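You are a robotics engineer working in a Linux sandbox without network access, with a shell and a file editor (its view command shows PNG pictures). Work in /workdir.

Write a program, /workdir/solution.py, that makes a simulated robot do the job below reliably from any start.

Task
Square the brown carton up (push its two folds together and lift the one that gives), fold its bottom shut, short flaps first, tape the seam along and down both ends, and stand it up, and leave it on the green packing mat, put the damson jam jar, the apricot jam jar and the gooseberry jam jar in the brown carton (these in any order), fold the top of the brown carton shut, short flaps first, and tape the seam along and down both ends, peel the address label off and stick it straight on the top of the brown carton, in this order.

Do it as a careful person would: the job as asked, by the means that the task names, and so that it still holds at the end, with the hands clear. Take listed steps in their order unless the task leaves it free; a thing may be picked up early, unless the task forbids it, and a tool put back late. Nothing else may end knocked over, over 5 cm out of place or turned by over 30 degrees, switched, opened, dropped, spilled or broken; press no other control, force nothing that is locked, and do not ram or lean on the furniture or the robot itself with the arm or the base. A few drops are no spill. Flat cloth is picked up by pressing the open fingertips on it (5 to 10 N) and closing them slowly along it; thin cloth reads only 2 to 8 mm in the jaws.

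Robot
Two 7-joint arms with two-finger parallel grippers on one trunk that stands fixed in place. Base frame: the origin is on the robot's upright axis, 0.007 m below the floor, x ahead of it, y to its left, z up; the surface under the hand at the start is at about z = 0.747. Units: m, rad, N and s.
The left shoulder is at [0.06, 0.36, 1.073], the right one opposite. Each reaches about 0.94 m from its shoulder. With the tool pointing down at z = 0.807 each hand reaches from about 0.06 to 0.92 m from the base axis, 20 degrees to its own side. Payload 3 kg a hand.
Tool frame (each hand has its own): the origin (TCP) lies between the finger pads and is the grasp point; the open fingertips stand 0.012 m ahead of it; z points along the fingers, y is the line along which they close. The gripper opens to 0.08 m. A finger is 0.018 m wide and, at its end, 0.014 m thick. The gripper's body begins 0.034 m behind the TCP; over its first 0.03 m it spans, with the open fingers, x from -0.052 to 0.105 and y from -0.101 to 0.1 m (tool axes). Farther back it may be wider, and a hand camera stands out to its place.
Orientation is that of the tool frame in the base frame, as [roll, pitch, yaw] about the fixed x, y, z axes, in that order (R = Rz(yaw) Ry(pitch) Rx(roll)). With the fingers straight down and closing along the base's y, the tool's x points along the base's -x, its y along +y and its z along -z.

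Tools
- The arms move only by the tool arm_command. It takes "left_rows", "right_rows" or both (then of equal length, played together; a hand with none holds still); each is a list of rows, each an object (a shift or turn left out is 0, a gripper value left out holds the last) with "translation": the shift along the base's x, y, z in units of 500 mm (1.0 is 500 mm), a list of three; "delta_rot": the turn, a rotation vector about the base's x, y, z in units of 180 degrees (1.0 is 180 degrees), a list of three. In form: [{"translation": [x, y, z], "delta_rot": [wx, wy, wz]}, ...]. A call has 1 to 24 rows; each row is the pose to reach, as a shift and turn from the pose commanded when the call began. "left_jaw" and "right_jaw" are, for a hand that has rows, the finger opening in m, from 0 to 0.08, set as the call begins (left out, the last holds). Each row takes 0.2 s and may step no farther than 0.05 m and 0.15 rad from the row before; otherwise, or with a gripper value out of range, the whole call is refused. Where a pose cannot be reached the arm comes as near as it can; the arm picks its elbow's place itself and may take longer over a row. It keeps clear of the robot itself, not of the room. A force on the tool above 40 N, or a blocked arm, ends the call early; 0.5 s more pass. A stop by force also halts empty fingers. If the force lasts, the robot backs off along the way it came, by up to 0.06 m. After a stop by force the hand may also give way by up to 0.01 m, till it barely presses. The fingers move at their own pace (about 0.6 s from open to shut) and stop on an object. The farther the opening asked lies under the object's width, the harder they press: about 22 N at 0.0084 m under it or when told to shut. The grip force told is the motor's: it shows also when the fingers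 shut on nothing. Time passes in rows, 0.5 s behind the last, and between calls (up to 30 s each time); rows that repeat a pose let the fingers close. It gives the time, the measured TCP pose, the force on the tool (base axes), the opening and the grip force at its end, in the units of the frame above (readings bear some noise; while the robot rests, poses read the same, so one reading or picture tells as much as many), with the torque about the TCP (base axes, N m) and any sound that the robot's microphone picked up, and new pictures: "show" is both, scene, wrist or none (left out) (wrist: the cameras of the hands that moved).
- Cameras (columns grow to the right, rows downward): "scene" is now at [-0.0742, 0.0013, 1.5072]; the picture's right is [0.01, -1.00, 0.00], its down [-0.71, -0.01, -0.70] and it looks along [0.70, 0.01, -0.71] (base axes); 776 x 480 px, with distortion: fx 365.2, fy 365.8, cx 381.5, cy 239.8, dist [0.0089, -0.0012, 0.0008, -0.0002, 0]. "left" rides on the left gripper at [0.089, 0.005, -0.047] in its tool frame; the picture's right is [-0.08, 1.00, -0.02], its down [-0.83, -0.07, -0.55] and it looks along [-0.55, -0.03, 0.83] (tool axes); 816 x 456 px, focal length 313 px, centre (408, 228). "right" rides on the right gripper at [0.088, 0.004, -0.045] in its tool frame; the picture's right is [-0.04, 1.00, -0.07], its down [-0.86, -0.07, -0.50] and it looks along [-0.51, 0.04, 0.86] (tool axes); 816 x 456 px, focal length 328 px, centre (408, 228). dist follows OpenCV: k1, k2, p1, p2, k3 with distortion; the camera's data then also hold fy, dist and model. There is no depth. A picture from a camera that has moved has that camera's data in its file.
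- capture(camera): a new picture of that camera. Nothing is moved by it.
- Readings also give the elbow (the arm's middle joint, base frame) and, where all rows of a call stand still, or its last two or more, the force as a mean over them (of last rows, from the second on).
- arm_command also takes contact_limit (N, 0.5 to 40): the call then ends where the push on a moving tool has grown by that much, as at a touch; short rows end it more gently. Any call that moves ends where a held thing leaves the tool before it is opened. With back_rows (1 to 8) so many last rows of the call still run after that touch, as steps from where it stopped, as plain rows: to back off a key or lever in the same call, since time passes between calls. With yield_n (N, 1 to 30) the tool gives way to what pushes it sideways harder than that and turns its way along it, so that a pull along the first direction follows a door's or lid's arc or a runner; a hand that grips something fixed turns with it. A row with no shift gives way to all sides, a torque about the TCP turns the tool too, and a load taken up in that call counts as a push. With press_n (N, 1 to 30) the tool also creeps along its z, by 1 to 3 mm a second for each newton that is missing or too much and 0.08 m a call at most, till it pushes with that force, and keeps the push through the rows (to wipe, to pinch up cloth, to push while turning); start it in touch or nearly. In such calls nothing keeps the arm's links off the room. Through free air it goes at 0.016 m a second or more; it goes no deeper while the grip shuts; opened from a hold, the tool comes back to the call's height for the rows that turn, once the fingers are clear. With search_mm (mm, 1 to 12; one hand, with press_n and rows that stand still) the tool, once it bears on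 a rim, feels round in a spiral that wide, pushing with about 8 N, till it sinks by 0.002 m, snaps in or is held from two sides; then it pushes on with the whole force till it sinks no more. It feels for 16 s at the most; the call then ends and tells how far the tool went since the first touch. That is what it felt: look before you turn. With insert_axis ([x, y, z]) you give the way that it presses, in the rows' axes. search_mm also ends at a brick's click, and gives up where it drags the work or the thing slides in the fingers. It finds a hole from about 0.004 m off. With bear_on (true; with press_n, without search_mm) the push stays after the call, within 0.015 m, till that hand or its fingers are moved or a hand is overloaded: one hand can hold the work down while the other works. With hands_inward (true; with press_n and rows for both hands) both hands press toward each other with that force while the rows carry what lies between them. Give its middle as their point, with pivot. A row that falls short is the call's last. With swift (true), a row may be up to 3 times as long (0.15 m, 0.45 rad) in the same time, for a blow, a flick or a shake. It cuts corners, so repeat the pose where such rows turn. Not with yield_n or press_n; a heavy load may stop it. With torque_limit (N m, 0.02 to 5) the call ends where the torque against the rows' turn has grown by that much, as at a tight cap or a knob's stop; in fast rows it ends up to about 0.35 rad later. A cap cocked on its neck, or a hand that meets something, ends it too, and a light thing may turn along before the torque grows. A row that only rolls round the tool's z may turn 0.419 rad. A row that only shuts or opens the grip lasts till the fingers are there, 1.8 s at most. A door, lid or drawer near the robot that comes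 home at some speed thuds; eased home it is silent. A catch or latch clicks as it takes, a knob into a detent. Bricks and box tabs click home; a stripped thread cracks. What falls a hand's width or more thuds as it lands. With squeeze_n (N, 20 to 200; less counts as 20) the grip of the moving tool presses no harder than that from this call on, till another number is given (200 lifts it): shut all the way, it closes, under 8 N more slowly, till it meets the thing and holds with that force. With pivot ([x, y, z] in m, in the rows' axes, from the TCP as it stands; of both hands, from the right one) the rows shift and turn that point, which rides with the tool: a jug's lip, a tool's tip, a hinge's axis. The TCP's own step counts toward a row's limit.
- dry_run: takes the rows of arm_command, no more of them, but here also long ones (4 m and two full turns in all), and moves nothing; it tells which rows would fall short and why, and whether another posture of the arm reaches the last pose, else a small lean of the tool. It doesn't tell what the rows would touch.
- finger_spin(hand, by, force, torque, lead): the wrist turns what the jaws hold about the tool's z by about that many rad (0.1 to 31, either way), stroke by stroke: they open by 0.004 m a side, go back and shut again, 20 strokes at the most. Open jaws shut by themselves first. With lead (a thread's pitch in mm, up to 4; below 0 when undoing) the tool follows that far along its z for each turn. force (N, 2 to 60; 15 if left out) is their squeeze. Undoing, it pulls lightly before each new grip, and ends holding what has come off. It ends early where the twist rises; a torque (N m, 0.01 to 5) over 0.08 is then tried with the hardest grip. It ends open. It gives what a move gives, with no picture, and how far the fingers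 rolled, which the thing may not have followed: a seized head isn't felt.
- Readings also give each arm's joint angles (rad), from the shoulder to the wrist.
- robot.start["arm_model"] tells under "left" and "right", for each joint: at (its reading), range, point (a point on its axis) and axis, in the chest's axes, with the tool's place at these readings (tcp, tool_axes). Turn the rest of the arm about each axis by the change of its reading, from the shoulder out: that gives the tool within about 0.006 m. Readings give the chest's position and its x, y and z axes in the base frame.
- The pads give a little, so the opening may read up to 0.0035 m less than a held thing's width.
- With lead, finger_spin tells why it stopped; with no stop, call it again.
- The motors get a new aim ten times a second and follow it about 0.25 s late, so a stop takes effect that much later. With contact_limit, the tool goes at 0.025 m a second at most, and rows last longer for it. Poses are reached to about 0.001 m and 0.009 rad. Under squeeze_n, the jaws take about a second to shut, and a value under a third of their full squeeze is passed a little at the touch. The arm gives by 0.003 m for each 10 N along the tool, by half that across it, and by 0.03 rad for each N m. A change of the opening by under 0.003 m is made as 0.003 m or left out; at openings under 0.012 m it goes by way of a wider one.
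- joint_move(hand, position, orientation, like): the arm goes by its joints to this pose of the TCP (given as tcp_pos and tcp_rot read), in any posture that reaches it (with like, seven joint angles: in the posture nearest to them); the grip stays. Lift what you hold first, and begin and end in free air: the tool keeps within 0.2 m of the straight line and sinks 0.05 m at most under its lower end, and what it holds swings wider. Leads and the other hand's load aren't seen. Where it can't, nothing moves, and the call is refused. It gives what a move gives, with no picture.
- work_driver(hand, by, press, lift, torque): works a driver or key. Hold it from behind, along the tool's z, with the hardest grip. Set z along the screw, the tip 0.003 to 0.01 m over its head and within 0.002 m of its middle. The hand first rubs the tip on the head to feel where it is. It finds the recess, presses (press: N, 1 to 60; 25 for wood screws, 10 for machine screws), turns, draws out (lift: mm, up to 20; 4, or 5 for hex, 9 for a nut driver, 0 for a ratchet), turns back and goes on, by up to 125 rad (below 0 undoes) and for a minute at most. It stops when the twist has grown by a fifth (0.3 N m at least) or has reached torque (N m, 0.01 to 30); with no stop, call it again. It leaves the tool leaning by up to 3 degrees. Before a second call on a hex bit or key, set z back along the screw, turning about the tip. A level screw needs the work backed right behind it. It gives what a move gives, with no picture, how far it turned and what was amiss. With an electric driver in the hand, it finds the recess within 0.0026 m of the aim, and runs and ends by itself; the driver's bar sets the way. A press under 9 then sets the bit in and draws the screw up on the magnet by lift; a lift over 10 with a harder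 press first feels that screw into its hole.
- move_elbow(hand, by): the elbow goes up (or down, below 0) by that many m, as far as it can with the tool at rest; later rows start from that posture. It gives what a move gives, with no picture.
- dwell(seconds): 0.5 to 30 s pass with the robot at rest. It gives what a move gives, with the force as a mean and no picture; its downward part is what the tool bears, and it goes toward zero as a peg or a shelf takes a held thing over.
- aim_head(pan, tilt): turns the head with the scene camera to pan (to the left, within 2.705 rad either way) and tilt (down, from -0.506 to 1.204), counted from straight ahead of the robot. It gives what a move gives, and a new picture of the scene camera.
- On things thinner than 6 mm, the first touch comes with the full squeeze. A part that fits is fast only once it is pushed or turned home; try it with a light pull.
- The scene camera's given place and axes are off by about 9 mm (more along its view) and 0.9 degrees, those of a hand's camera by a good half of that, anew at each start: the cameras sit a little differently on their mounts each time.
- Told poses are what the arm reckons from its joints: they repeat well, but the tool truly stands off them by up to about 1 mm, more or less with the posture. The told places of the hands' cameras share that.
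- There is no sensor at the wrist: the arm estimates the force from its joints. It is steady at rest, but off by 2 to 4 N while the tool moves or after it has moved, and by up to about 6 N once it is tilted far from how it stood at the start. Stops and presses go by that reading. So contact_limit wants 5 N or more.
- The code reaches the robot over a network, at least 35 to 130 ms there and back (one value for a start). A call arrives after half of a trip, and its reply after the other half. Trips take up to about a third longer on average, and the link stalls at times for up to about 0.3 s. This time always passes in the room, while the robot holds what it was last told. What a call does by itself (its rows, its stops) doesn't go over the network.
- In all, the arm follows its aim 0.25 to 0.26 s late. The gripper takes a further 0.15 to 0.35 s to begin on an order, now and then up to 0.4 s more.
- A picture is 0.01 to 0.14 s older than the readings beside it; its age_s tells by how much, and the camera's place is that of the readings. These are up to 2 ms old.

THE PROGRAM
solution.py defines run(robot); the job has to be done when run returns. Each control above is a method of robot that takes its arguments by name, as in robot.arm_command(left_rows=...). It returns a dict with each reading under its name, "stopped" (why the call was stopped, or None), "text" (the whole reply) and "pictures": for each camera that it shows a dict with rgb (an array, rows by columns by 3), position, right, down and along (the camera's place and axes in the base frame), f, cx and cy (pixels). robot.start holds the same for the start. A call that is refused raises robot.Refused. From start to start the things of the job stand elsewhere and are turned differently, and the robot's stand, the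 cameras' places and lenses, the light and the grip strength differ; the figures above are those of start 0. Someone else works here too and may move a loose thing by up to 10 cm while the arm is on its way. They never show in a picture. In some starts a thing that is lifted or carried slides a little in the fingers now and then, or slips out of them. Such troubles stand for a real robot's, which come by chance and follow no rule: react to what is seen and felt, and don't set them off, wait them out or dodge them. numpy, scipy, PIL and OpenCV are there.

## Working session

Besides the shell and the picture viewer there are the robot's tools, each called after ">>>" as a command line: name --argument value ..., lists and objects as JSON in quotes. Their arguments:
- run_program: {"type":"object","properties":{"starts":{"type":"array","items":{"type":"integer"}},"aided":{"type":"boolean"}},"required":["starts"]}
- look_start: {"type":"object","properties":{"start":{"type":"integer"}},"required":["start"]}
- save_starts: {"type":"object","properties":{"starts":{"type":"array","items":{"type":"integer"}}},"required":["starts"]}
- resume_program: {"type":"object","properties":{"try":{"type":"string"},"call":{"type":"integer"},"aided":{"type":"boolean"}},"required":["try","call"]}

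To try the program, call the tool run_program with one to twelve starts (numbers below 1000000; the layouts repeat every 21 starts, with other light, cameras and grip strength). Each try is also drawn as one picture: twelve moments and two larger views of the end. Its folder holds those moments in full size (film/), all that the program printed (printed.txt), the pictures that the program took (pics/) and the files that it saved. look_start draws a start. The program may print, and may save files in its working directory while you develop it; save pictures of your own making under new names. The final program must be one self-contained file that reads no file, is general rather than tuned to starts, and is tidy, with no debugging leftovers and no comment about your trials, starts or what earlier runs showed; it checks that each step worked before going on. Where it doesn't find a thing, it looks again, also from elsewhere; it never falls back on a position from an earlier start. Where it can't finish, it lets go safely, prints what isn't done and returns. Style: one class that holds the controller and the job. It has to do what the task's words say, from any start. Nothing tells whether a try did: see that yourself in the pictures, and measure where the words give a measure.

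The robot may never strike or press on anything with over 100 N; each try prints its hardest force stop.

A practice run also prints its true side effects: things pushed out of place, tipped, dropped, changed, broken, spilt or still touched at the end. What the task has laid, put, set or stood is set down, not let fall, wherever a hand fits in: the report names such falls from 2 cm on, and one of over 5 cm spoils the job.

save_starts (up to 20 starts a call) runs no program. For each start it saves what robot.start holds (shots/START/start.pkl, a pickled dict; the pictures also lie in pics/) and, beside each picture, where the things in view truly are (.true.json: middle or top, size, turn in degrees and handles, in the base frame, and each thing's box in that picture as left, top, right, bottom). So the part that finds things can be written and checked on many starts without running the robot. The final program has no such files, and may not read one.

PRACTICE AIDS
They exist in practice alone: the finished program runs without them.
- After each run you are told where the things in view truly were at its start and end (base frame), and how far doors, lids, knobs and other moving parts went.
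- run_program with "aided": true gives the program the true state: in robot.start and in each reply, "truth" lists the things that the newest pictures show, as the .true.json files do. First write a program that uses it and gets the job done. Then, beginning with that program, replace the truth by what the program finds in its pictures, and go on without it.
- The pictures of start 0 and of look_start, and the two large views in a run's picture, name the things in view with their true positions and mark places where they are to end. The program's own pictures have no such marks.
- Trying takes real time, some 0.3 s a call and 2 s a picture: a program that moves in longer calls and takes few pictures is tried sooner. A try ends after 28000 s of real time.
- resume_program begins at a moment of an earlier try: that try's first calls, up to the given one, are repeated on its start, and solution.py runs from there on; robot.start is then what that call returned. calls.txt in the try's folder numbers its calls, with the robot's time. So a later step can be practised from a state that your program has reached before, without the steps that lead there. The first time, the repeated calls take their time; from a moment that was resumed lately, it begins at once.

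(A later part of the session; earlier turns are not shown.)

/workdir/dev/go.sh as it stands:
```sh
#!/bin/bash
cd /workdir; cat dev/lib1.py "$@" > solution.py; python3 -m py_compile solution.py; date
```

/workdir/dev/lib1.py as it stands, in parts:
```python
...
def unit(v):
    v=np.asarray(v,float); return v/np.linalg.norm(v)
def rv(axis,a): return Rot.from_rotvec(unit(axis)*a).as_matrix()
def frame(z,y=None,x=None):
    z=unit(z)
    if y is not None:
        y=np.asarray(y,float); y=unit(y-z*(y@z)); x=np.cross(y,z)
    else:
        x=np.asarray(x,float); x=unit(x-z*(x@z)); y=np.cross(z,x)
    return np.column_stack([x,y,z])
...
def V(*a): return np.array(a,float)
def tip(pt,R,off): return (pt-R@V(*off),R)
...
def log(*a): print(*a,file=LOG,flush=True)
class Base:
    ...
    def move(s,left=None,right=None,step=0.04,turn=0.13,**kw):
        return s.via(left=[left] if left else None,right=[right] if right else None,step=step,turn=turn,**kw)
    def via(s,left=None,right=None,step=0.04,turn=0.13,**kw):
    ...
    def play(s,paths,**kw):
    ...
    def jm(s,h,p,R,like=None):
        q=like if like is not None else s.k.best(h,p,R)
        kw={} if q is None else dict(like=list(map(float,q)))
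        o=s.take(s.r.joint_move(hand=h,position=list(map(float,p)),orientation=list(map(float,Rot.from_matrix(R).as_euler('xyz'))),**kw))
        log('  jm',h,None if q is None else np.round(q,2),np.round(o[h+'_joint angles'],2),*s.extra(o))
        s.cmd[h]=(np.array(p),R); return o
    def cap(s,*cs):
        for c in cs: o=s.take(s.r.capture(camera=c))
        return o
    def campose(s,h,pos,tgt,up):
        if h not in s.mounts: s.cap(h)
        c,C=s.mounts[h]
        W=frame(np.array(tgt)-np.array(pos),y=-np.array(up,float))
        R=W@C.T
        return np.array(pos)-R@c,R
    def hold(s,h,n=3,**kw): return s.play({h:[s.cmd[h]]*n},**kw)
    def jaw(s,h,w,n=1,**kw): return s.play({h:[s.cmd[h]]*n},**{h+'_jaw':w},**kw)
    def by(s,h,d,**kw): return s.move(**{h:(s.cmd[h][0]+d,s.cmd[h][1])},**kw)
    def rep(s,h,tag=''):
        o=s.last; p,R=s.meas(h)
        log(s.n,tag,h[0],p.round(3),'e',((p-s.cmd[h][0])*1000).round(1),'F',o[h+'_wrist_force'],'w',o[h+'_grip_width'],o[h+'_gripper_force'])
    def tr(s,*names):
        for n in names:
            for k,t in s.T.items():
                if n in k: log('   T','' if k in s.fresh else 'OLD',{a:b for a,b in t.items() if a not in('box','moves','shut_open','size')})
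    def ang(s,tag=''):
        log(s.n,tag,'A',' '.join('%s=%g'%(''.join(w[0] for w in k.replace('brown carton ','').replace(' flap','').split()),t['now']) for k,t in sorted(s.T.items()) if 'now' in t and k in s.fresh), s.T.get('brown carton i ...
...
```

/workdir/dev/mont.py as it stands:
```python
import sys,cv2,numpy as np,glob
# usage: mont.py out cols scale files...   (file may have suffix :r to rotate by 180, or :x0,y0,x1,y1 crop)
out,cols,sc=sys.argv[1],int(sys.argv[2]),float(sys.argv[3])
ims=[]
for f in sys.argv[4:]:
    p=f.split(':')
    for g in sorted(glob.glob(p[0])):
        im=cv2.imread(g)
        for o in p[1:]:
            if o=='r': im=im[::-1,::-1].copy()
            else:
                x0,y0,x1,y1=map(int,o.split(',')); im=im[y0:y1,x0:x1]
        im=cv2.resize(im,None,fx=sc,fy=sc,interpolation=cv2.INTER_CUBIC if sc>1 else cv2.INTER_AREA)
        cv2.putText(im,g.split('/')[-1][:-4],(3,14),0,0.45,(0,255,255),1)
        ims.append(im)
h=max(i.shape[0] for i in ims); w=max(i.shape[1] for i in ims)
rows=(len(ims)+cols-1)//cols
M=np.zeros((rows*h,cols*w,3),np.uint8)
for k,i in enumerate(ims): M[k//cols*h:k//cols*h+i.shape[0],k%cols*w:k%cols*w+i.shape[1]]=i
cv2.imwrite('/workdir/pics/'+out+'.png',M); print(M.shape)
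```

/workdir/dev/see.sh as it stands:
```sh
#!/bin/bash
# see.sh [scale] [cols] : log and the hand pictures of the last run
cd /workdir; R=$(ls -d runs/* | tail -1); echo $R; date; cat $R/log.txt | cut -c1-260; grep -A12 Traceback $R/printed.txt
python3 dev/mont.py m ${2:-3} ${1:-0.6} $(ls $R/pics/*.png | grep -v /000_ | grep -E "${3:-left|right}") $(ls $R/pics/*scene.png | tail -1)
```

>>> resume_program --try "009_start21" --call 58 --aided true

```text
start 21: the program ran to its end; ended at 145 s after 19 calls; force stops 0; side effects: none; picture: runs/010_start21/film.png
truly, at the start (base frame, m): brown carton middle [0.743, -0.018, 0.749], turned -99.0 degrees; green packing mat top [0.713, -0.044, 0.747], turned -95.0 degrees; damson jam jar middle [0.518, -0.104, 0.779], turned 65.0 degrees; brown carton inside top [0.701, -0.011, 0.82], turned -99.0 degrees; apricot jam jar middle [0.553, -0.331, 0.779], turned 151.0 degrees; gooseberry jam jar middle [0.771, -0.297, 0.779], turned -94.0 degrees; address label middle [0.778, 0.288, 0.822], turned -85.0 degrees; brown carton left bottom flap middle [0.669, 0.025, 0.755], turned to 0.0 degrees (shut 90.0, open 0.0); brown carton right bottom flap middle [0.636, -0.173, 0.751], turned to -0.0 degrees (shut 90.0, open 0.0); label feeder middle [0.818, 0.292, 0.784], turned -85.0 degrees; brown carton back bottom flap middle [0.637, -0.142, 0.757], turned to 0.0 degrees (shut 90.0, open 0.0); brown carton front bottom flap middle [0.66, -0.004, 0.749], turned to 0.0 degrees (shut 90.0, open 0.0); brown carton right wall middle [0.715, -0.186, 0.751], turned to 2.0 degrees (shut 90.0, open 0.0); brown carton left wall middle [0.748, 0.012, 0.755], turned to 2.0 degrees (shut 90.0, open 0.0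); brown carton back wall middle [0.72, -0.156, 0.757], turned to 178.0 degrees (shut 90.0, open 0.0); red tape gun middle [0.828, -0.441, 0.776], turned -13.0 degrees
truly, at the end (base frame, m): brown carton middle [0.676, -0.037, 0.749], turned -92.0 degrees; green packing mat top [0.713, -0.044, 0.747], turned -95.0 degrees; damson jam jar middle [0.671, -0.659, 0.779], turned 65.0 degrees; brown carton inside top [0.633, -0.035, 0.82], turned -92.0 degrees; apricot jam jar middle [0.53, -0.66, 0.779], turned 151.0 degrees; gooseberry jam jar middle [0.6, -0.66, 0.779], turned -94.0 degrees; address label middle [0.778, 0.288, 0.822], turned -85.0 degrees; brown carton left wall middle [0.677, 0.002, 0.785], turned to 27.8 degrees (shut 90.0, open 0.0); brown carton back wall middle [0.671, -0.16, 0.818], turned to 152.2 degrees (shut 90.0, open 0.0); brown carton right wall middle [0.669, -0.199, 0.782], turned to 27.8 degrees (shut 90.0, open 0.0); brown carton left top flap middle [0.757, -0.001, 0.785], turned to 0.0 degrees (shut 90.0, open 0.0); brown carton left bottom flap middle [0.597, 0.005, 0.785], turned to 0.0 degrees (shut 90.0, open 0.0); brown carton back top flap middle [0.754, -0.164, 0.818], turned to 0.0 degrees (shut 90.0, open 0.0); brown carton back bottom flap middle [0.587, -0.157, 0.818], turned to 0.0 degrees (shut 90.0, open 0.0); brown carton right top flap middle [0.749, -0.202, 0.782], turned to -0.0 degrees (shut 90.0, open 0.0); brown carton right bottom flap middle [0.589, -0.196, 0.782], turned to -0.0 degrees (shut 90.0, open 0.0)
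truly, parts that move: brown carton left bottom flap turns from 90 (shut) to 0 (open) degrees: 0 at the start, 0 to 0 on the way, 0 at the end; brown carton right bottom flap turns from 90 (shut) to 0 (open) degrees: -0 at the start, -0 to -0 on the way, -0 at the end; brown carton back bottom flap turns from 90 (shut) to 0 (open) degrees: 0 at the start, 0 to 0 on the way, 0 at the end; brown carton front bottom flap turns from 90 (shut) to 0 (open) degrees: 0 at the start, 0 to 0 on the way, 0 at the end; brown carton right wall turns from 90 (shut) to 0 (open) degrees: 2 at the start, 2 to 74.4 on the way, 27.8 at the end; brown carton left wall turns from 90 (shut) to 0 (open) degrees: 2 at the start, 2 to 74.4 on the way, 27.8 at the end; brown carton back wall turns from 90 (shut) to 0 (open) degrees: 178 at the start, 105.7 to 178 on the way, 152.2 at the end; brown carton right top flap turns from 90 (shut) to 0 (open) degrees: -0 at the start, -0 to -0 on the way, -0 at the end
```

```bash
cd /workdir; dev/see.sh 0.45 4
```

```text
runs/010_start21
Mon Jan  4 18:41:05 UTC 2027
1  A bb=0 bt=0 bw=105.7 ft=0.2 lb=0 lt=0 lw=74.4 rb=-0 rt=-0 rw=74.4 [0.635, -0.031, 0.823] -93.0
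3  A bb=0 bt=0 bw=109.2 ft=0.2 lb=0 lt=0 lw=70.8 rb=-0 rt=-0 rw=70.8 [0.635, -0.031, 0.823] -93.0
5  A bb=0 bt=0 bw=113 ft=0.2 lb=0 lt=0 lw=67 rb=-0 rt=-0 rw=67 [0.635, -0.031, 0.823] -93.0
7  A bb=0 bt=0 bw=120.5 ft=0.2 lb=0 lt=0 lw=59.5 rb=-0 rt=-0 rw=59.5 [0.635, -0.031, 0.823] -93.0
9  A bb=0 bt=0 bw=152.2 lb=0 lt=0 lw=27.8 rb=-0 rt=-0 rw=27.8 [0.633, -0.035, 0.82] -92.0
11  A bb=0 bt=0 bw=152.2 ft=0.2 lb=0 lt=0 lw=27.8 rt=-0 rw=27.8 [0.633, -0.035, 0.82] -92.0
13  A bb=0 bt=0 bw=152.2 ft=0.2 lb=0 lt=0 lw=27.8 rt=-0 rw=27.8 [0.633, -0.035, 0.82] -92.0
15  A bb=0 bt=0 bw=152.2 lb=0 lt=0 lw=27.8 rb=-0 rt=-0 rw=27.8 [0.633, -0.035, 0.82] -92.0
16  A bb=0 bt=0 bw=152.2 lb=0 lt=0 lw=27.8 rb=-0 rt=-0 rw=27.8 [0.633, -0.035, 0.82] -92.0
17  A bb=0 bt=0 bw=152.2 lb=0 lt=0 lw=27.8 rb=-0 rt=-0 rw=27.8 [0.633, -0.035, 0.82] -92.0
(432, 1468, 3)
```

```bash
cd /workdir; cat > dev/e4.py <<'EOF'
def run(robot):
    s=Base(robot); s.cap('scene'); zt=0.747
    c=s.T['brown carton inside']; yaw=(c['yaw']+90)*D; a=V(np.cos(yaw),np.sin(yaw),0); l=np.cross(Z,a)
    O=V(0.636,-0.030,zt)+0.042*a
    def P(x,y,z): return O+a*x+l*y+Z*z
    def RL(t): return frame(-Z*np.cos(t)-l*np.sin(t),x=l)
    def RR(t): return frame(-Z*np.cos(t)+l*np.sin(t),x=-l)
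    C=(-0.009,0,0.012)
    def at(t,dz=0): return tip(P(0,-0.099-0.14*np.cos(t*D),-0.001+dz+0.14*np.sin(t*D)),RR(4*D),C)
    s.cmd['right']=at(75)
    def arc(t0,t1,**k):
        s.play(dict(right=[at(t) for t in np.linspace(t0,t1,int(abs(t1-t0)/2)+1)[1:]])); s.hold('right'); s.rep('right'); s.rep('left'); s.cap('scene'); s.ang(t1)
    p,R=s.cmd['left']
    s.move(left=(p+0.006*l,R),right=at(84),step=0.004); s.rep('right'); s.rep('left'); s.cap('scene'); s.ang()
    s.move(left=(p+0.018*l,R),right=at(92),step=0.004); s.rep('right'); s.rep('left'); s.cap('scene'); s.ang()
    s.via(left=[(p+0.03*l,R),(p+0.04*l+0.1*Z,R),(p+0.15*l+0.15*Z,R)]); s.cap('scene'); s.ang()
    arc(92,100); arc(100,115); arc(115,130)
    s.move(right=at(130,0.02),step=0.004); s.cap('scene'); s.ang()
    s.move(right=at(130,0.08),step=0.004); s.cap('scene'); s.ang()
    robot.dwell(seconds=10); s.cap('scene'); s.ang()
EOF
dev/go.sh dev/e4.py
```

```text
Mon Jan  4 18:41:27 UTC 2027
```

>>> resume_program --try "009_start21" --call 58 --aided true

```text
start 21: the program crashed; ended at 94 s after 1 calls; force stops 0; side effects: jam carton right is still touched; jam carton back is still touched; jam carton left is still touched; picture: runs/011_start21/film.png
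truly, at the start (base frame, m): brown carton middle [0.743, -0.018, 0.749], turned -99.0 degrees; green packing mat top [0.713, -0.044, 0.747], turned -95.0 degrees; damson jam jar middle [0.518, -0.104, 0.779], turned 65.0 degrees; brown carton inside top [0.701, -0.011, 0.82], turned -99.0 degrees; apricot jam jar middle [0.553, -0.331, 0.779], turned 151.0 degrees; gooseberry jam jar middle [0.771, -0.297, 0.779], turned -94.0 degrees; address label middle [0.778, 0.288, 0.822], turned -85.0 degrees; brown carton left bottom flap middle [0.669, 0.025, 0.755], turned to 0.0 degrees (shut 90.0, open 0.0); brown carton right bottom flap middle [0.636, -0.173, 0.751], turned to -0.0 degrees (shut 90.0, open 0.0); label feeder middle [0.818, 0.292, 0.784], turned -85.0 degrees; brown carton back bottom flap middle [0.637, -0.142, 0.757], turned to 0.0 degrees (shut 90.0, open 0.0); brown carton front bottom flap middle [0.66, -0.004, 0.749], turned to 0.0 degrees (shut 90.0, open 0.0); brown carton right wall middle [0.715, -0.186, 0.751], turned to 2.0 degrees (shut 90.0, open 0.0); brown carton left wall middle [0.748, 0.012, 0.755], turned to 2.0 degrees (shut 90.0, open 0.0); brown carton back wall middle [0.72, -0.156, 0.757], turned to 178.0 degrees (shut 90.0, open 0.0); red tape gun middle [0.828, -0.441, 0.776], turned -13.0 degrees
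truly, at the end (base frame, m): brown carton middle [0.677, -0.031, 0.751], turned -93.0 degrees; damson jam jar middle [0.671, -0.659, 0.779], turned 65.0 degrees; apricot jam jar middle [0.53, -0.66, 0.779], turned 151.0 degrees; gooseberry jam jar middle [0.6, -0.66, 0.779], turned -94.0 degrees; address label middle [0.778, 0.288, 0.822], turned -85.0 degrees; brown carton left wall middle [0.681, 0.05, 0.823], turned to 74.4 degrees (shut 90.0, open 0.0); brown carton right wall middle [0.671, -0.153, 0.817], turned to 74.4 degrees (shut 90.0, open 0.0); brown carton left top flap middle [0.761, 0.046, 0.823], turned to 0.0 degrees (shut 90.0, open 0.0); brown carton left bottom flap middle [0.601, 0.054, 0.823], turned to 0.0 degrees (shut 90.0, open 0.0); brown carton back wall middle [0.675, -0.072, 0.889], turned to 105.6 degrees (shut 90.0, open 0.0); brown carton right top flap middle [0.751, -0.157, 0.817], turned to -0.0 degrees (shut 90.0, open 0.0); brown carton right bottom flap middle [0.591, -0.149, 0.817], turned to -0.0 degrees (shut 90.0, open 0.0); brown carton back top flap middle [0.759, -0.076, 0.889], turned to 0.0 degrees (shut 90.0, open 0.0); brown carton back bottom flap middle [0.591, -0.068, 0.889], turned to 0.0 degrees (shut 90.0, open 0.0); brown carton front top flap middle [0.761, -0.036, 0.751], turned to 0.2 degrees (shut 90.0, open 0.0); brown carton front bottom flap middle [0.593, -0.027, 0.751], turned to 0.1 degrees (shut 90.0, open 0.0)
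truly, parts that move: brown carton left bottom flap turns from 90 (shut) to 0 (open) degrees: 0 at the start, 0 to 0 on the way, 0 at the end; brown carton right bottom flap turns from 90 (shut) to 0 (open) degrees: -0 at the start, -0 to -0 on the way, -0 at the end; brown carton back bottom flap turns from 90 (shut) to 0 (open) degrees: 0 at the start, 0 to 0 on the way, 0 at the end; brown carton front bottom flap turns from 90 (shut) to 0 (open) degrees: 0 at the start, 0 to 0.1 on the way, 0.1 at the end; brown carton right wall turns from 90 (shut) to 0 (open) degrees: 2 at the start, 2 to 74.4 on the way, 74.4 at the end; brown carton left wall turns from 90 (shut) to 0 (open) degrees: 2 at the start, 2 to 74.4 on the way, 74.4 at the end; brown carton back wall turns from 90 (shut) to 0 (open) degrees: 178 at the start, 105.6 to 178 on the way, 105.6 at the end; brown carton left top flap turns from 90 (shut) to 0 (open) degrees: 0 at the start, 0 to 0 on the way, 0 at the end
Traceback (most recent call last):
  File "solution.py", line 130, in run
    c=s.T['brown carton inside']; yaw=(c['yaw']+90)*D; a=V(np.cos(yaw),np.sin(yaw),0); l=np.cross(Z,a)
      ~~~^^^^^^^^^^^^^^^^^^^^^^^
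KeyError: 'brown carton inside'
```

```bash
cd /workdir; dev/see.sh 0.45 4 scene
```

```text
runs/011_start21
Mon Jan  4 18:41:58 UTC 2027
Traceback (most recent call last):
  File "solution.py", line 130, in run
    c=s.T['brown carton inside']; yaw=(c['yaw']+90)*D; a=V(np.cos(yaw),np.sin(yaw),0); l=np.cross(Z,a)
      ~~~^^^^^^^^^^^^^^^^^^^^^^^
KeyError: 'brown carton inside'
(216, 1396, 3)
```

```bash
cd /workdir; sed -i "s/c=s.T\['brown carton inside'\]; yaw=(c\['yaw'\]+90)\*D/yaw=-3*D/" dev/e4.py; dev/go.sh dev/e4.py
```

```text
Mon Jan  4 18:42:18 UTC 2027
```

>>> resume_program --try "009_start21" --call 58 --aided true

```text
start 21: the program ran to its end; ended at 125 s after 22 calls; force stops 0; side effects: none; picture: runs/012_start21/film.png
truly, at the start (base frame, m): brown carton middle [0.743, -0.018, 0.749], turned -99.0 degrees; green packing mat top [0.713, -0.044, 0.747], turned -95.0 degrees; damson jam jar middle [0.518, -0.104, 0.779], turned 65.0 degrees; brown carton inside top [0.701, -0.011, 0.82], turned -99.0 degrees; apricot jam jar middle [0.553, -0.331, 0.779], turned 151.0 degrees; gooseberry jam jar middle [0.771, -0.297, 0.779], turned -94.0 degrees; address label middle [0.778, 0.288, 0.822], turned -85.0 degrees; brown carton left bottom flap middle [0.669, 0.025, 0.755], turned to 0.0 degrees (shut 90.0, open 0.0); brown carton right bottom flap middle [0.636, -0.173, 0.751], turned to -0.0 degrees (shut 90.0, open 0.0); label feeder middle [0.818, 0.292, 0.784], turned -85.0 degrees; brown carton back bottom flap middle [0.637, -0.142, 0.757], turned to 0.0 degrees (shut 90.0, open 0.0); brown carton front bottom flap middle [0.66, -0.004, 0.749], turned to 0.0 degrees (shut 90.0, open 0.0); brown carton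 right wall middle [0.715, -0.186, 0.751], turned to 2.0 degrees (shut 90.0, open 0.0); brown carton left wall middle [0.748, 0.012, 0.755], turned to 2.0 degrees (shut 90.0, open 0.0); brown carton back wall middle [0.72, -0.156, 0.757], turned to 178.0 degrees (shut 90.0, open 0.0); red tape gun middle [0.828, -0.441, 0.776], turned -13.0 degrees
truly, at the end (base frame, m): brown carton middle [0.678, 0.009, 0.749], turned -93.0 degrees; damson jam jar middle [0.671, -0.659, 0.779], turned 65.0 degrees; apricot jam jar middle [0.53, -0.66, 0.779], turned 151.0 degrees; gooseberry jam jar middle [0.6, -0.66, 0.779], turned -94.0 degrees; address label middle [0.778, 0.288, 0.822], turned -85.0 degrees; brown carton back wall middle [0.677, -0.005, 0.892], turned to 95.7 degrees (shut 90.0, open 0.0); brown carton back bottom flap middle [0.594, -0.001, 0.892], turned to 0.0 degrees (shut 90.0, open 0.0); brown carton back top flap middle [0.761, -0.009, 0.892], turned to 0.0 degrees (shut 90.0, open 0.0); brown carton right wall middle [0.673, -0.1, 0.82], turned to 84.3 degrees (shut 90.0, open 0.0); brown carton left wall middle [0.682, 0.104, 0.82], turned to 84.3 degrees (shut 90.0, open 0.0); brown carton right bottom flap middle [0.593, -0.096, 0.82], turned to -0.0 degrees (shut 90.0, open 0.0); brown carton right top flap middle [0.753, -0.103, 0.82], turned to -0.0 degrees (shut 90.0, open 0.0); brown carton left top flap middle [0.762, 0.1, 0.82], turned to 0.0 degrees (shut 90.0, open 0.0); brown carton left bottom flap middle [0.603, 0.108, 0.82], turned to 0.0 degrees (shut 90.0, open 0.0); label feeder middle [0.818, 0.292, 0.784], turned -85.0 degrees; brown carton front bottom flap middle [0.594, 0.013, 0.749], turned to 0.1 degrees (shut 90.0, open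 0.0)
truly, parts that move: brown carton left bottom flap turns from 90 (shut) to 0 (open) degrees: 0 at the start, 0 to 0 on the way, 0 at the end; brown carton right bottom flap turns from 90 (shut) to 0 (open) degrees: -0 at the start, -0 to -0 on the way, -0 at the end; brown carton back bottom flap turns from 90 (shut) to 0 (open) degrees: 0 at the start, 0 to 0 on the way, 0 at the end; brown carton front bottom flap turns from 90 (shut) to 0 (open) degrees: 0 at the start, 0 to 0.1 on the way, 0.1 at the end; brown carton right wall turns from 90 (shut) to 0 (open) degrees: 2 at the start, 2 to 134.5 on the way, 84.3 at the end; brown carton left wall turns from 90 (shut) to 0 (open) degrees: 2 at the start, 2 to 134.5 on the way, 84.3 at the end; brown carton back wall turns from 90 (shut) to 0 (open) degrees: 178 at the start, 45.5 to 178 on the way, 95.7 at the end; brown carton left top flap turns from 90 (shut) to 0 (open) degrees: 0 at the start, 0 to 0 on the way, 0 at the end
```

```bash
cd /workdir; dev/see.sh 0.45 4 scene
```

```text
runs/012_start21
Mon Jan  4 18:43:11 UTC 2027
2  r [ 0.672 -0.158  0.903] e [ 1.  -2.5  6. ] F [1.1, -5.3, 9.3] w 0.0498 0.1
2  l [0.686 0.09  0.762] e [-0.  -1.  -0.7] F [0.9, 9.9, -3.4] w 0.05 0.1
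3  A bb=0 bt=0 bw=90.9 fb=0.1 ft=0.2 lb=0 lt=0 lw=89.1 rb=-0 rt=-0 rw=89.1 None None
4  r [ 0.672 -0.137  0.902] e [-0.  -1.   4.7] F [1.3, -3.7, 9.0] w 0.0498 0.0
4  l [0.684 0.101 0.762] e [-1.6 -2.  -1. ] F [1.0, 7.1, -2.2] w 0.05 0.2
5  A bb=0 bt=0 bw=81.8 fb=0.1 ft=0.2 lb=0 lt=0 lw=98.3 rb=-0 rt=-0 rw=98.2 None None
7  A bb=0 bt=0 bw=81.5 fb=0.1 ft=0.2 lt=0 lw=98.5 rb=-0 rt=-0 rw=98.5 None None
9  r [ 0.673 -0.115  0.898] e [-0.4  1.4  2.7] F [2.6, 1.6, 4.2] w 0.0498 0.8
9  l [0.691 0.228 0.913] e [-2.2 -6.1 -0. ] F [2.2, 1.1, -1.0] w 0.05 0.1
10 100 A bb=0 bt=0 bw=73.3 fb=0.1 ft=0.2 lt=0 lw=106.7 rb=-0 rt=-0 rw=106.7 None None
12  r [ 0.674 -0.081  0.885] e [-1.6  0.4  1.1] F [0.6, -0.4, 1.9] w 0.0498 0.4
12  l [0.691 0.228 0.913] e [-2.1 -6.1 -0.1] F [2.2, 1.1, -1.0] w 0.05 0.1
13 115 A bb=0 bt=0 bw=59.4 fb=0.1 ft=0.2 lb=0 lt=0 lw=120.6 rb=-0 rt=-0 rw=120.6 None None
15  r [ 0.676 -0.05   0.866] e [-1.1  0.7  0.9] F [1.7, 0.3, 3.4] w 0.0498 0.1
15  l [0.691 0.228 0.913] e [-2.2 -6.1 -0.1] F [2.2, 1.1, -1.0] w 0.05 0.1
16 130 A bb=0 bt=0 bw=45.6 fb=0.1 ft=0.2 lb=0 lt=0 lw=134.4 rb=-0 rt=-0 rw=134.4 [0.634, -0.037, 0.82] -93.0
18  A bb=0 bt=0 bw=59.2 fb=0.1 ft=0.2 lb=0 lt=0 lw=120.8 rb=-0 rt=-0 rw=120.8 [0.635, -0.011, 0.82] -93.0
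20  A bb=0 bt=0 bw=95.7 fb=0.1 lb=0 lt=0 lw=84.3 rb=-0 rt=-0 rw=84.3 [0.635, -0.011, 0.82] -93.0
21  A bb=0 bt=0 bw=95.7 fb=0.1 lb=0 lt=0 lw=84.3 rb=-0 rt=-0 rw=84.3 [0.635, -0.011, 0.82] -93.0
(648, 1396, 3)
```

```bash
cd /workdir; cat > dev/e5.py <<'EOF'
def run(robot):
    s=Base(robot); zt=0.747
    yaw=-13*D; G0=np.column_stack([V(np.cos(yaw),np.sin(yaw),0),V(-np.sin(yaw),np.cos(yaw),0),Z])
    ro=V(0.828,-0.441,0.776)+G0@V(0.152,-0.050,0)
    t=25*D
    Rh=frame(V(np.sin(t),0,-np.cos(t)),y=Y); ph=V(-0.186,0.034,0)
    def hand(p,G): return (p+G@ph,G@Rh)
    def gun(d,phi):
        phi=phi*D; gx=-np.cos(phi)*d-np.sin(phi)*Z; gz=np.cross(Z,d); return np.column_stack([gx,np.cross(gz,gx),gz])
    s.via(right=[hand(ro+0.12*Z,G0),hand(ro+0.02*Z,G0)],right_jaw=0.05); s.move(right=hand(ro,G0),step=0.005); s.rep('right')
    s.jaw('right',0,squeeze_n=200); s.rep('right')
    s.move(right=hand(ro+0.15*Z,G0),step=0.02); s.hold('right'); s.rep('right'); s.cap('right','scene'); s.tr('gun')
    d=-X
    p=V(0.77,-0.15,zt+0.012+0.012)
    s.via(right=[hand(V(0.85,-0.25,0.95),gun(d,20)),hand(p+0.03*Z,gun(d,50))]); s.hold('right'); s.rep('right'); log(s.last['right_joint angles'])
    s.jm('left',V(0.68,0.02,0.9),frame(-Z,x=Y))
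    s.move(left=(V(0.68,0.02,0.79),frame(V(0,-0.2,-1),x=Y))); s.move(left=(V(0.68,0.02,0.767),frame(V(0,-0.2,-1),x=Y)),step=0.005); s.rep('left')
    s.cap('left','scene'); s.tr('gun')
    s.move(right=hand(p-0.02*Z,gun(d,50)),step=0.004,contact_limit=5); s.hold('right'); s.rep('right','touch'); s.cap('left','scene'); s.tr('gun','tape')
    for i in range(4):
        s.by('right',0.03*d,step=0.006); s.hold('right'); s.rep('right'); s.cap('scene'); s.tr('tape')
    s.by('right',0.04*Z,step=0.006); s.hold('right'); s.rep('right'); s.cap('scene'); s.tr('tape')
    s.by('left',0.1*Z); s.move(left=s.campose('left',V(0.68,0.06,0.9),V(0.68,-0.15,0.8),-Z)); s.cap('left'); s.tr('tape')
EOF
dev/go.sh dev/e5.py
```

```text
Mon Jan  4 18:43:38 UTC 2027
```

>>> resume_program --try "006_start21" --call 30 --aided true

```text
start 21: the program ran to its end; ended at 101 s after 36 calls; force stops 0; side effects: jam gun is still touched; picture: runs/013_start21/film.png
truly, at the start (base frame, m): brown carton middle [0.743, -0.018, 0.749], turned -99.0 degrees; green packing mat top [0.713, -0.044, 0.747], turned -95.0 degrees; damson jam jar middle [0.518, -0.104, 0.779], turned 65.0 degrees; brown carton inside top [0.701, -0.011, 0.82], turned -99.0 degrees; apricot jam jar middle [0.553, -0.331, 0.779], turned 151.0 degrees; gooseberry jam jar middle [0.771, -0.297, 0.779], turned -94.0 degrees; address label middle [0.778, 0.288, 0.822], turned -85.0 degrees; brown carton left bottom flap middle [0.669, 0.025, 0.755], turned to 0.0 degrees (shut 90.0, open 0.0); brown carton right bottom flap middle [0.636, -0.173, 0.751], turned to -0.0 degrees (shut 90.0, open 0.0); label feeder middle [0.818, 0.292, 0.784], turned -85.0 degrees; brown carton back bottom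 flap middle [0.637, -0.142, 0.757], turned to 0.0 degrees (shut 90.0, open 0.0); brown carton front bottom flap middle [0.66, -0.004, 0.749], turned to 0.0 degrees (shut 90.0, open 0.0); brown carton right wall middle [0.715, -0.186, 0.751], turned to 2.0 degrees (shut 90.0, open 0.0); brown carton left wall middle [0.748, 0.012, 0.755], turned to 2.0 degrees (shut 90.0, open 0.0); brown carton back wall middle [0.72, -0.156, 0.757], turned to 178.0 degrees (shut 90.0, open 0.0); red tape gun middle [0.828, -0.441, 0.776], turned -13.0 degrees
truly, at the end (base frame, m): green packing mat top [0.713, -0.044, 0.747], turned -95.0 degrees; damson jam jar middle [0.671, -0.659, 0.779], turned 65.0 degrees; brown carton inside top [0.636, -0.032, 0.82], turned -94.0 degrees; apricot jam jar middle [0.53, -0.66, 0.779], turned 151.0 degrees; gooseberry jam jar middle [0.6, -0.66, 0.779], turned -94.0 degrees; address label middle [0.778, 0.288, 0.822], turned -85.0 degrees; red tape gun middle [0.59, -0.153, 0.951], turned -11.0 degrees; brown carton left wall middle [0.68, -0.005, 0.755], turned to 2.0 degrees (shut 90.0, open 0.0); brown carton left top flap middle [0.76, -0.01, 0.755], turned to 0.0 degrees (shut 90.0, open 0.0); brown carton left bottom flap middle [0.6, 0.0, 0.755], turned to 0.0 degrees (shut 90.0, open 0.0); brown carton front top flap middle [0.762, -0.04, 0.749], turned to 0.0 degrees (shut 90.0, open 0.0); brown carton front bottom flap middle [0.595, -0.03, 0.749], turned to 0.0 degrees (shut 90.0, open 0.0); brown carton back wall middle [0.67, -0.174, 0.757], turned to 178.0 degrees (shut 90.0, open 0.0); brown carton back bottom flap middle [0.586, -0.169, 0.757], turned to 0.0 degrees (shut 90.0, open 0.0); brown carton back top flap middle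 [0.753, -0.18, 0.757], turned to 0.5 degrees (shut 90.0, open 0.0); leaflet middle [1.016, -0.114, 0.88], turned -80.0 degrees
truly, parts that move: brown carton left bottom flap turns from 90 (shut) to 0 (open) degrees: 0 at the start, 0 to 0 on the way, 0 at the end; brown carton right bottom flap turns from 90 (shut) to 0 (open) degrees: -0 at the start, -0 to -0 on the way, -0 at the end; brown carton back bottom flap turns from 90 (shut) to 0 (open) degrees: 0 at the start, 0 to 0 on the way, 0 at the end; brown carton front bottom flap turns from 90 (shut) to 0 (open) degrees: 0 at the start, 0 to 0 on the way, 0 at the end; brown carton right wall turns from 90 (shut) to 0 (open) degrees: 2 at the start, 2 to 2 on the way, 2 at the end; brown carton left wall turns from 90 (shut) to 0 (open) degrees: 2 at the start, 2 to 2 on the way, 2 at the end; brown carton back wall turns from 90 (shut) to 0 (open) degrees: 178 at the start, 178 to 178 on the way, 178 at the end; brown carton back top flap turns from 90 (shut) to 0 (open) degrees: 0 at the start, 0 to 0.6 on the way, 0.5 at the end
```

```bash
cd /workdir; dev/see.sh 1 2 left
```

```text
runs/013_start21
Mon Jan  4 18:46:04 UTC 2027
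2  r [ 0.791 -0.448  0.778] e [-0.2  0.8  2.1] F [-1.0, 1.7, 4.1] w 0.0498 0.0
3  r [ 0.791 -0.449  0.777] e [-0.5  0.2  1.2] F [4.4, 1.4, 6.3] w 0.022 35.2
5  r [ 0.791 -0.449  0.926] e [-0.3 -0.2 -0.4] F [2.0, 1.7, -3.1] w 0.022 34.9
   T  {'name': 'red tape gun', 'centre': [0.827, -0.439, 0.929], 'yaw': -13.0, 'tilt': 7, 'foot_top_z': [0.882, 0.975], 'handles': [[0.732, -0.435, 0.918]]}
9  r [ 0.676 -0.15   0.965] e [-0.1  0.4 -0. ] F [1.0, 1.2, -2.6] w 0.022 35.0
[-0.565, 0.532, 0.771, 2.035, 1.431, 0.775, 0.01]
  jm left [ 0.5   0.67 -0.    1.54  0.    0.93 -1.07] [ 0.51  0.68 -0.01  1.53  0.01  0.94 -1.08]
12  l [0.68  0.02  0.769] e [-0.1 -0.2  2.2] F [-0.7, 2.3, 3.6] w 0.08 0.1
   T  {'name': 'red tape gun', 'centre': [0.71, -0.153, 0.951], 'yaw': -11.0, 'tilt': 85, 'foot_top_z': [0.791, 1.11], 'handles': [[0.637, -0.142, 1.011]]}
  ! 15 stopped in row 13 (right hand): the force on the tool changed by as much as was asked; the commanded pose now lies on the row's line, as far along as the tool got
16 touch r [ 0.677 -0.15   0.926] e [-0.1 -0.1  0.5] F [-0.1, 2.6, 0.5] w 0.022 35.5
   T  {'name': 'red tape gun', 'centre': [0.711, -0.153, 0.912], 'yaw': -10.0, 'tilt': 85, 'foot_top_z': [0.752, 1.071], 'handles': [[0.637, -0.142, 0.971]]}
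   T  {'name': 'red tape gun', 'centre': [0.711, -0.153, 0.912], 'yaw': -10.0, 'tilt': 85, 'foot_top_z': [0.752, 1.071], 'handles': [[0.637, -0.142, 0.971]]}
20  r [ 0.647 -0.15   0.926] e [-0.3 -0.3  0.4] F [3.9, 0.5, 4.2] w 0.022 35.1
   T  {'name': 'red tape gun', 'centre': [0.681, -0.153, 0.912], 'yaw': -11.0, 'tilt': 85, 'foot_top_z': [0.753, 1.071], 'handles': [[0.607, -0.142, 0.971]]}
23  r [ 0.617 -0.15   0.926] e [-0.1 -0.6  0.2] F [3.6, 0.9, 2.9] w 0.022 35.8
   T  {'name': 'red tape gun', 'centre': [0.651, -0.154, 0.912], 'yaw': -11.0, 'tilt': 85, 'foot_top_z': [0.753, 1.071], 'handles': [[0.578, -0.142, 0.971]]}
26  r [ 0.586 -0.15   0.926] e [-0.7 -0.7  0.5] F [2.7, 0.7, 4.5] w 0.022 35.1
   T  {'name': 'red tape gun', 'centre': [0.62, -0.154, 0.912], 'yaw': -11.0, 'tilt': 85, 'foot_top_z': [0.753, 1.071], 'handles': [[0.547, -0.142, 0.971]]}
29  r [ 0.556 -0.149  0.926] e [-0.4  0.1  0.5] F [4.5, -0.9, 7.2] w 0.022 35.3
   T  {'name': 'red tape gun', 'centre': [0.591, -0.153, 0.912], 'yaw': -10.0, 'tilt': 85, 'foot_top_z': [0.753, 1.071], 'handles': [[0.517, -0.142, 0.971]]}
32  r [ 0.556 -0.15   0.965] e [-0.5 -0.1 -0.3] F [0.8, 1.8, -5.3] w 0.022 34.8
   T  {'name': 'red tape gun', 'centre': [0.59, -0.153, 0.951], 'yaw': -11.0, 'tilt': 85, 'foot_top_z': [0.791, 1.11], 'handles': [[0.518, -0.142, 1.011]]}
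   T  {'name': 'red tape gun', 'centre': [0.59, -0.153, 0.951], 'yaw': -11.0, 'tilt': 85, 'foot_top_z': [0.791, 1.11], 'handles': [[0.518, -0.142, 1.011]]}
(960, 1632, 3)
```

View /workdir/pics/m.png

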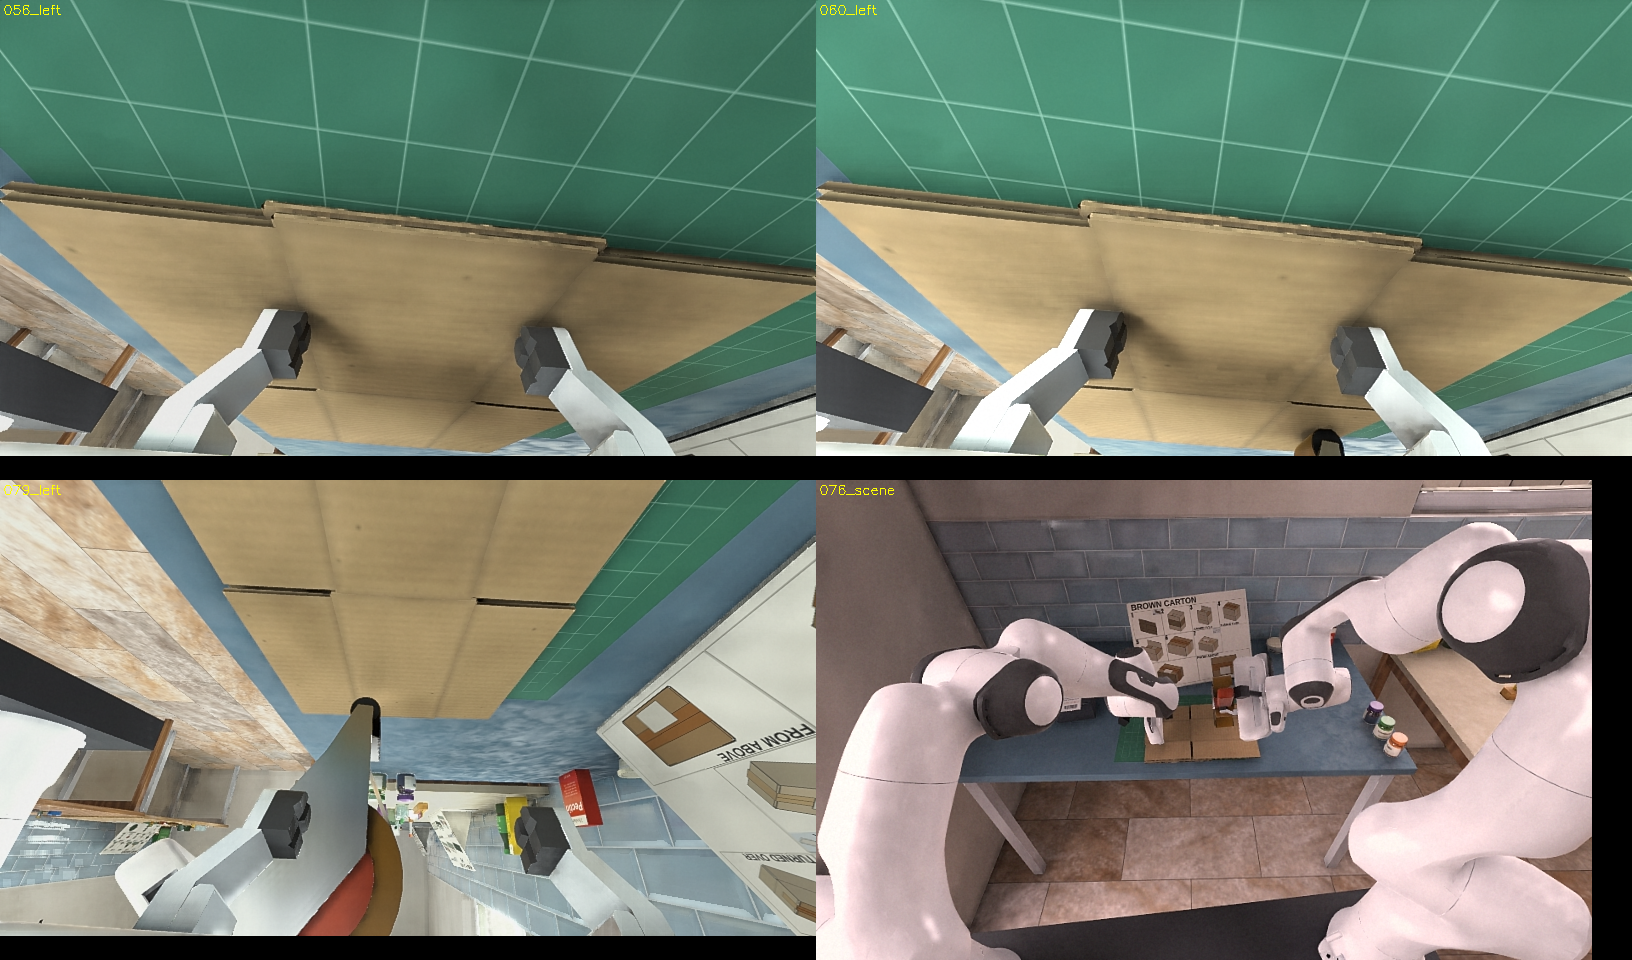

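```bash
cd /workdir
cat > dev/prim.py <<'EOF'
PIV={'front bottom':((0,-0.0718,-0.048),(1,0,0)),'front top':((0,-0.0718,0.048),(-1,0,0)),'back bottom':((0,0.0718,-0.048),(-1,0,0)),'back top':((0,0.0718,0.048),(1,0,0)),
 'left bottom':((0.1018,0,-0.0443),(0,1,0)),'left top':((0.1018,0,0.0443),(0,-1,0)),'right bottom':((-0.1018,0,-0.0443),(0,-1,0)),'right top':((-0.1018,0,0.0443),(0,1,0))}
SG={'left':1,'right':-1}
class Job(Base):
    def box(s,*cams):
        s.cap(*(cams or ('scene',)))
        A=[];B=[]
        for k,(p,ax) in PIV.items():
            n='brown carton '+k+' flap'
            if n in s.fresh:
                t=s.T[n]
                for e in(-0.05,0.05): A.append(V(*p)+e*V(*ax)); B.append(V(*t['pivot'])+e*V(*t['axis']))
        s.ang()
        if len(A)<4: log('   box unseen'); return s.c,s.B
        A=np.array(A);B=np.array(B); R,e=Rot.align_vectors(B-B.mean(0),A-A.mean(0)); R=R.as_matrix()
        s.c,s.B=B.mean(0)-R@A.mean(0),R
        log('   box',s.c,'l',R[:,0].round(2),'a',R[:,2].round(2),'res %.3f'%e)
        return s.c,s.B
    def both(s,f,args,**kw):
        return s.via(left=[f('left',*a) for a in args],right=[f('right',*a) for a in args],**kw)
    def rep2(s,tag=''): s.rep('left',tag); s.rep('right',tag)
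    def flip(s,c,l,grip,rho,turn,c2,lift,beta=40):
        # c centre, l axis (to the left), grip offset (forward, up) from the centre; rho hands' roll (toward the robot +), turn: + takes the top away
        f=np.cross(l,Z)
        def pose(h,gap,t,cc):
            o=SG[h]*l; Q=rv(l,t*D)
            R=Q@rv(l,-rho*D)@frame(-o*np.cos(beta*D)-Z*np.sin(beta*D),x=-Z)
            return tip(cc+Q@(f*grip[0]+Z*grip[1])+o*(0.1035+gap),R,(-0.0085,0,0.0115))
        for h in SG: s.jm(h,*pose(h,0.04,0,c+0.12*Z))
        s.both(pose,[(0.03,0,c)],left_jaw=0.045,right_jaw=0.045)
        s.both(pose,[(-0.003,0,c)],step=0.006); s.rep2('squeeze')
        ks=np.linspace(0,1,13)
        s.both(pose,[(-0.003,0,c+0.01*Z)]+[(-0.003,turn*k,c+(c2-c)*k+Z*(0.01+lift*np.sin(np.pi*k))) for k in ks[1:]],step=0.02,turn=0.1); s.rep2('turned'); s.box()
        s.both(pose,[(-0.003,turn,c2)],step=0.004); s.rep2('down')
        s.both(pose,[(0.03,turn,c2)],step=0.008); s.both(pose,[(0.05,turn,c2+0.1*Z)]); s.box()
    def fold(s,c,e,half,rim,path,tilt=30,jaw=0.08,first=True,step=0.008):
        # both hands push the flaps at +-e; path: (outward of the hinge, above it) of the inner finger's inner tip edge
        def pose(h,o,z):
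            out=SG[h]*e
            R=frame(-Z*np.cos(tilt*D)-out*np.sin(tilt*D),y=e)
            return tip(V(c[0],c[1],rim+z)+out*(half+o),R,(0,-SG[h]*jaw/2,0.012))
        if first:
            for h in SG: s.jm(h,*pose(h,path[0][0],0.16))
            s.both(pose,path[:1],left_jaw=jaw,right_jaw=jaw)
        s.both(pose,path,step=step); s.rep2('fold')
EOF
cat > dev/e4.py <<'EOF'
def run(robot):
    s=Job(robot); zt=0.747
    yaw=-3*D; a=V(np.cos(yaw),np.sin(yaw),0); l=np.cross(Z,a)
    O=V(0.636,-0.030,zt)+0.042*a
    def P(x,y,z): return O+a*x+l*y+Z*z
    def RR(t): return frame(-Z*np.cos(t)+l*np.sin(t),x=-l)
    C=(-0.009,0,0.012)
    def at(t,dz=0): return tip(P(0,-0.099-0.14*np.cos(t*D),-0.001+dz+0.14*np.sin(t*D)),RR(4*D),C)
    s.cmd['right']=at(75)
    def arc(t0,t1,**k):
        s.play(dict(right=[at(t) for t in np.linspace(t0,t1,int(abs(t1-t0)/2)+1)[1:]])); s.rep('right'); s.box()
    p,R=s.cmd['left']
    s.move(left=(p+0.006*l,R),right=at(84),step=0.004)
    s.move(left=(p+0.018*l,R),right=at(92),step=0.004)
    s.via(left=[(p+0.03*l,R),(p+0.04*l+0.1*Z,R),(p+0.15*l+0.15*Z,R)])
    arc(92,135); arc(135,90)
    s.by('right',-0.04*l,step=0.005); s.by('right',0.1*Z-0.03*l)
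    c,B=s.box(); l=unit(B[:,0]*[1,1,0])
    s.flip(c,l,(0,0.025),55,90,V(0.65,c[1],zt+0.119),0.045)
    c,B=s.c,s.B; l=unit(B[:,0]*[1,1,0])
    s.fold(c,l,0.1018,c[2]+0.0443,[(0.04,0.05),(-0.02,0.045),(-0.035,0.02),(-0.03,0.002)]); s.box('left','right','scene')
    s.fold(c,l,0.1018,c[2]+0.0443,[(-0.03,0.02),(0.0,0.06)],first=False); s.box()
    s.fold(c,l,0.1018,c[2]+0.0443,[(-0.03,0.02),(-0.03,0),(-0.025,-0.022)],first=False); s.box('left','right','scene')
    s.fold(c,l,0.1018,c[2]+0.0443,[(-0.03,0),(-0.03,0.02),(0.0,0.15)],first=False); s.box('left','right','scene')
EOF
sed -i 's#cat dev/lib1.py#cat dev/lib1.py dev/prim.py#' dev/go.sh; dev/go.sh dev/e4.py
```

```text
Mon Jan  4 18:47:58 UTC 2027
```

>>> resume_program --try "009_start21" --call 58 --aided true

```text
start 21: the program ran to its end; ended at 154 s after 37 calls; force stops 2, the hardest at 45 N; side effects: none; picture: runs/014_start21/film.png
truly, at the start (base frame, m): brown carton middle [0.743, -0.018, 0.749], turned -99.0 degrees; green packing mat top [0.713, -0.044, 0.747], turned -95.0 degrees; damson jam jar middle [0.518, -0.104, 0.779], turned 65.0 degrees; brown carton inside top [0.701, -0.011, 0.82], turned -99.0 degrees; apricot jam jar middle [0.553, -0.331, 0.779], turned 151.0 degrees; gooseberry jam jar middle [0.771, -0.297, 0.779], turned -94.0 degrees; address label middle [0.778, 0.288, 0.822], turned -85.0 degrees; brown carton left bottom flap middle [0.669, 0.025, 0.755], turned to 0.0 degrees (shut 90.0, open 0.0); brown carton right bottom flap middle [0.636, -0.173, 0.751], turned to -0.0 degrees (shut 90.0, open 0.0); label feeder middle [0.818, 0.292, 0.784], turned -85.0 degrees; brown carton back bottom flap middle [0.637, -0.142, 0.757], turned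 to 0.0 degrees (shut 90.0, open 0.0); brown carton front bottom flap middle [0.66, -0.004, 0.749], turned to 0.0 degrees (shut 90.0, open 0.0); brown carton right wall middle [0.715, -0.186, 0.751], turned to 2.0 degrees (shut 90.0, open 0.0); brown carton left wall middle [0.748, 0.012, 0.755], turned to 2.0 degrees (shut 90.0, open 0.0); brown carton back wall middle [0.72, -0.156, 0.757], turned to 178.0 degrees (shut 90.0, open 0.0); red tape gun middle [0.828, -0.441, 0.776], turned -13.0 degrees
truly, at the end (base frame, m): brown carton middle [0.707, 0.076, 0.749], turned -104.0 degrees; damson jam jar middle [0.671, -0.659, 0.779], turned 65.0 degrees; brown carton inside top [0.666, 0.086, 0.82], turned -104.0 degrees; apricot jam jar middle [0.53, -0.66, 0.779], turned 151.0 degrees; gooseberry jam jar middle [0.6, -0.66, 0.779], turned -94.0 degrees; address label middle [0.778, 0.288, 0.822], turned -85.0 degrees; brown carton left wall middle [0.721, 0.132, 0.806], turned to 51.3 degrees (shut 90.0, open 0.0); brown carton back wall middle [0.685, -0.009, 0.862], turned to 128.7 degrees (shut 90.0, open 0.0); brown carton left top flap middle [0.798, 0.112, 0.806], turned to 0.0 degrees (shut 90.0, open 0.0); brown carton left bottom flap middle [0.643, 0.151, 0.806], turned to 1.5 degrees (shut 90.0, open 0.0); brown carton right wall middle [0.671, -0.065, 0.804], turned to 51.3 degrees (shut 90.0, open 0.0); brown carton back bottom flap middle [0.604, 0.012, 0.861], turned to 1.3 degrees (shut 90.0, open 0.0); brown carton back top flap middle [0.766, -0.03, 0.862], turned to 0.0 degrees (shut 90.0, open 0.0); brown carton right bottom flap middle [0.593, -0.045, 0.804], turned to 0.6 degrees (shut 90.0, open 0.0); brown carton right top flap middle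 [0.748, -0.085, 0.804], turned to 0.0 degrees (shut 90.0, open 0.0); brown carton front bottom flap middle [0.625, 0.097, 0.749], turned to 0.0 degrees (shut 90.0, open 0.0)
truly, parts that move: brown carton left bottom flap turns from 90 (shut) to 0 (open) degrees: 0 at the start, 0 to 2.3 on the way, 1.5 at the end; brown carton right bottom flap turns from 90 (shut) to 0 (open) degrees: -0 at the start, -0.6 to 0.8 on the way, 0.6 at the end; brown carton back bottom flap turns from 90 (shut) to 0 (open) degrees: 0 at the start, 0 to 1.5 on the way, 1.3 at the end; brown carton front bottom flap turns from 90 (shut) to 0 (open) degrees: 0 at the start, -0.5 to 1.3 on the way, 0 at the end; brown carton right wall turns from 90 (shut) to 0 (open) degrees: 2 at the start, 2 to 135 on the way, 51.3 at the end; brown carton left wall turns from 90 (shut) to 0 (open) degrees: 2 at the start, 2 to 135 on the way, 51.3 at the end; brown carton back wall turns from 90 (shut) to 0 (open) degrees: 178 at the start, 45 to 178 on the way, 128.7 at the end; brown carton left top flap turns from 90 (shut) to 0 (open) degrees: 0 at the start, 0 to 0 on the way, 0 at the end
```

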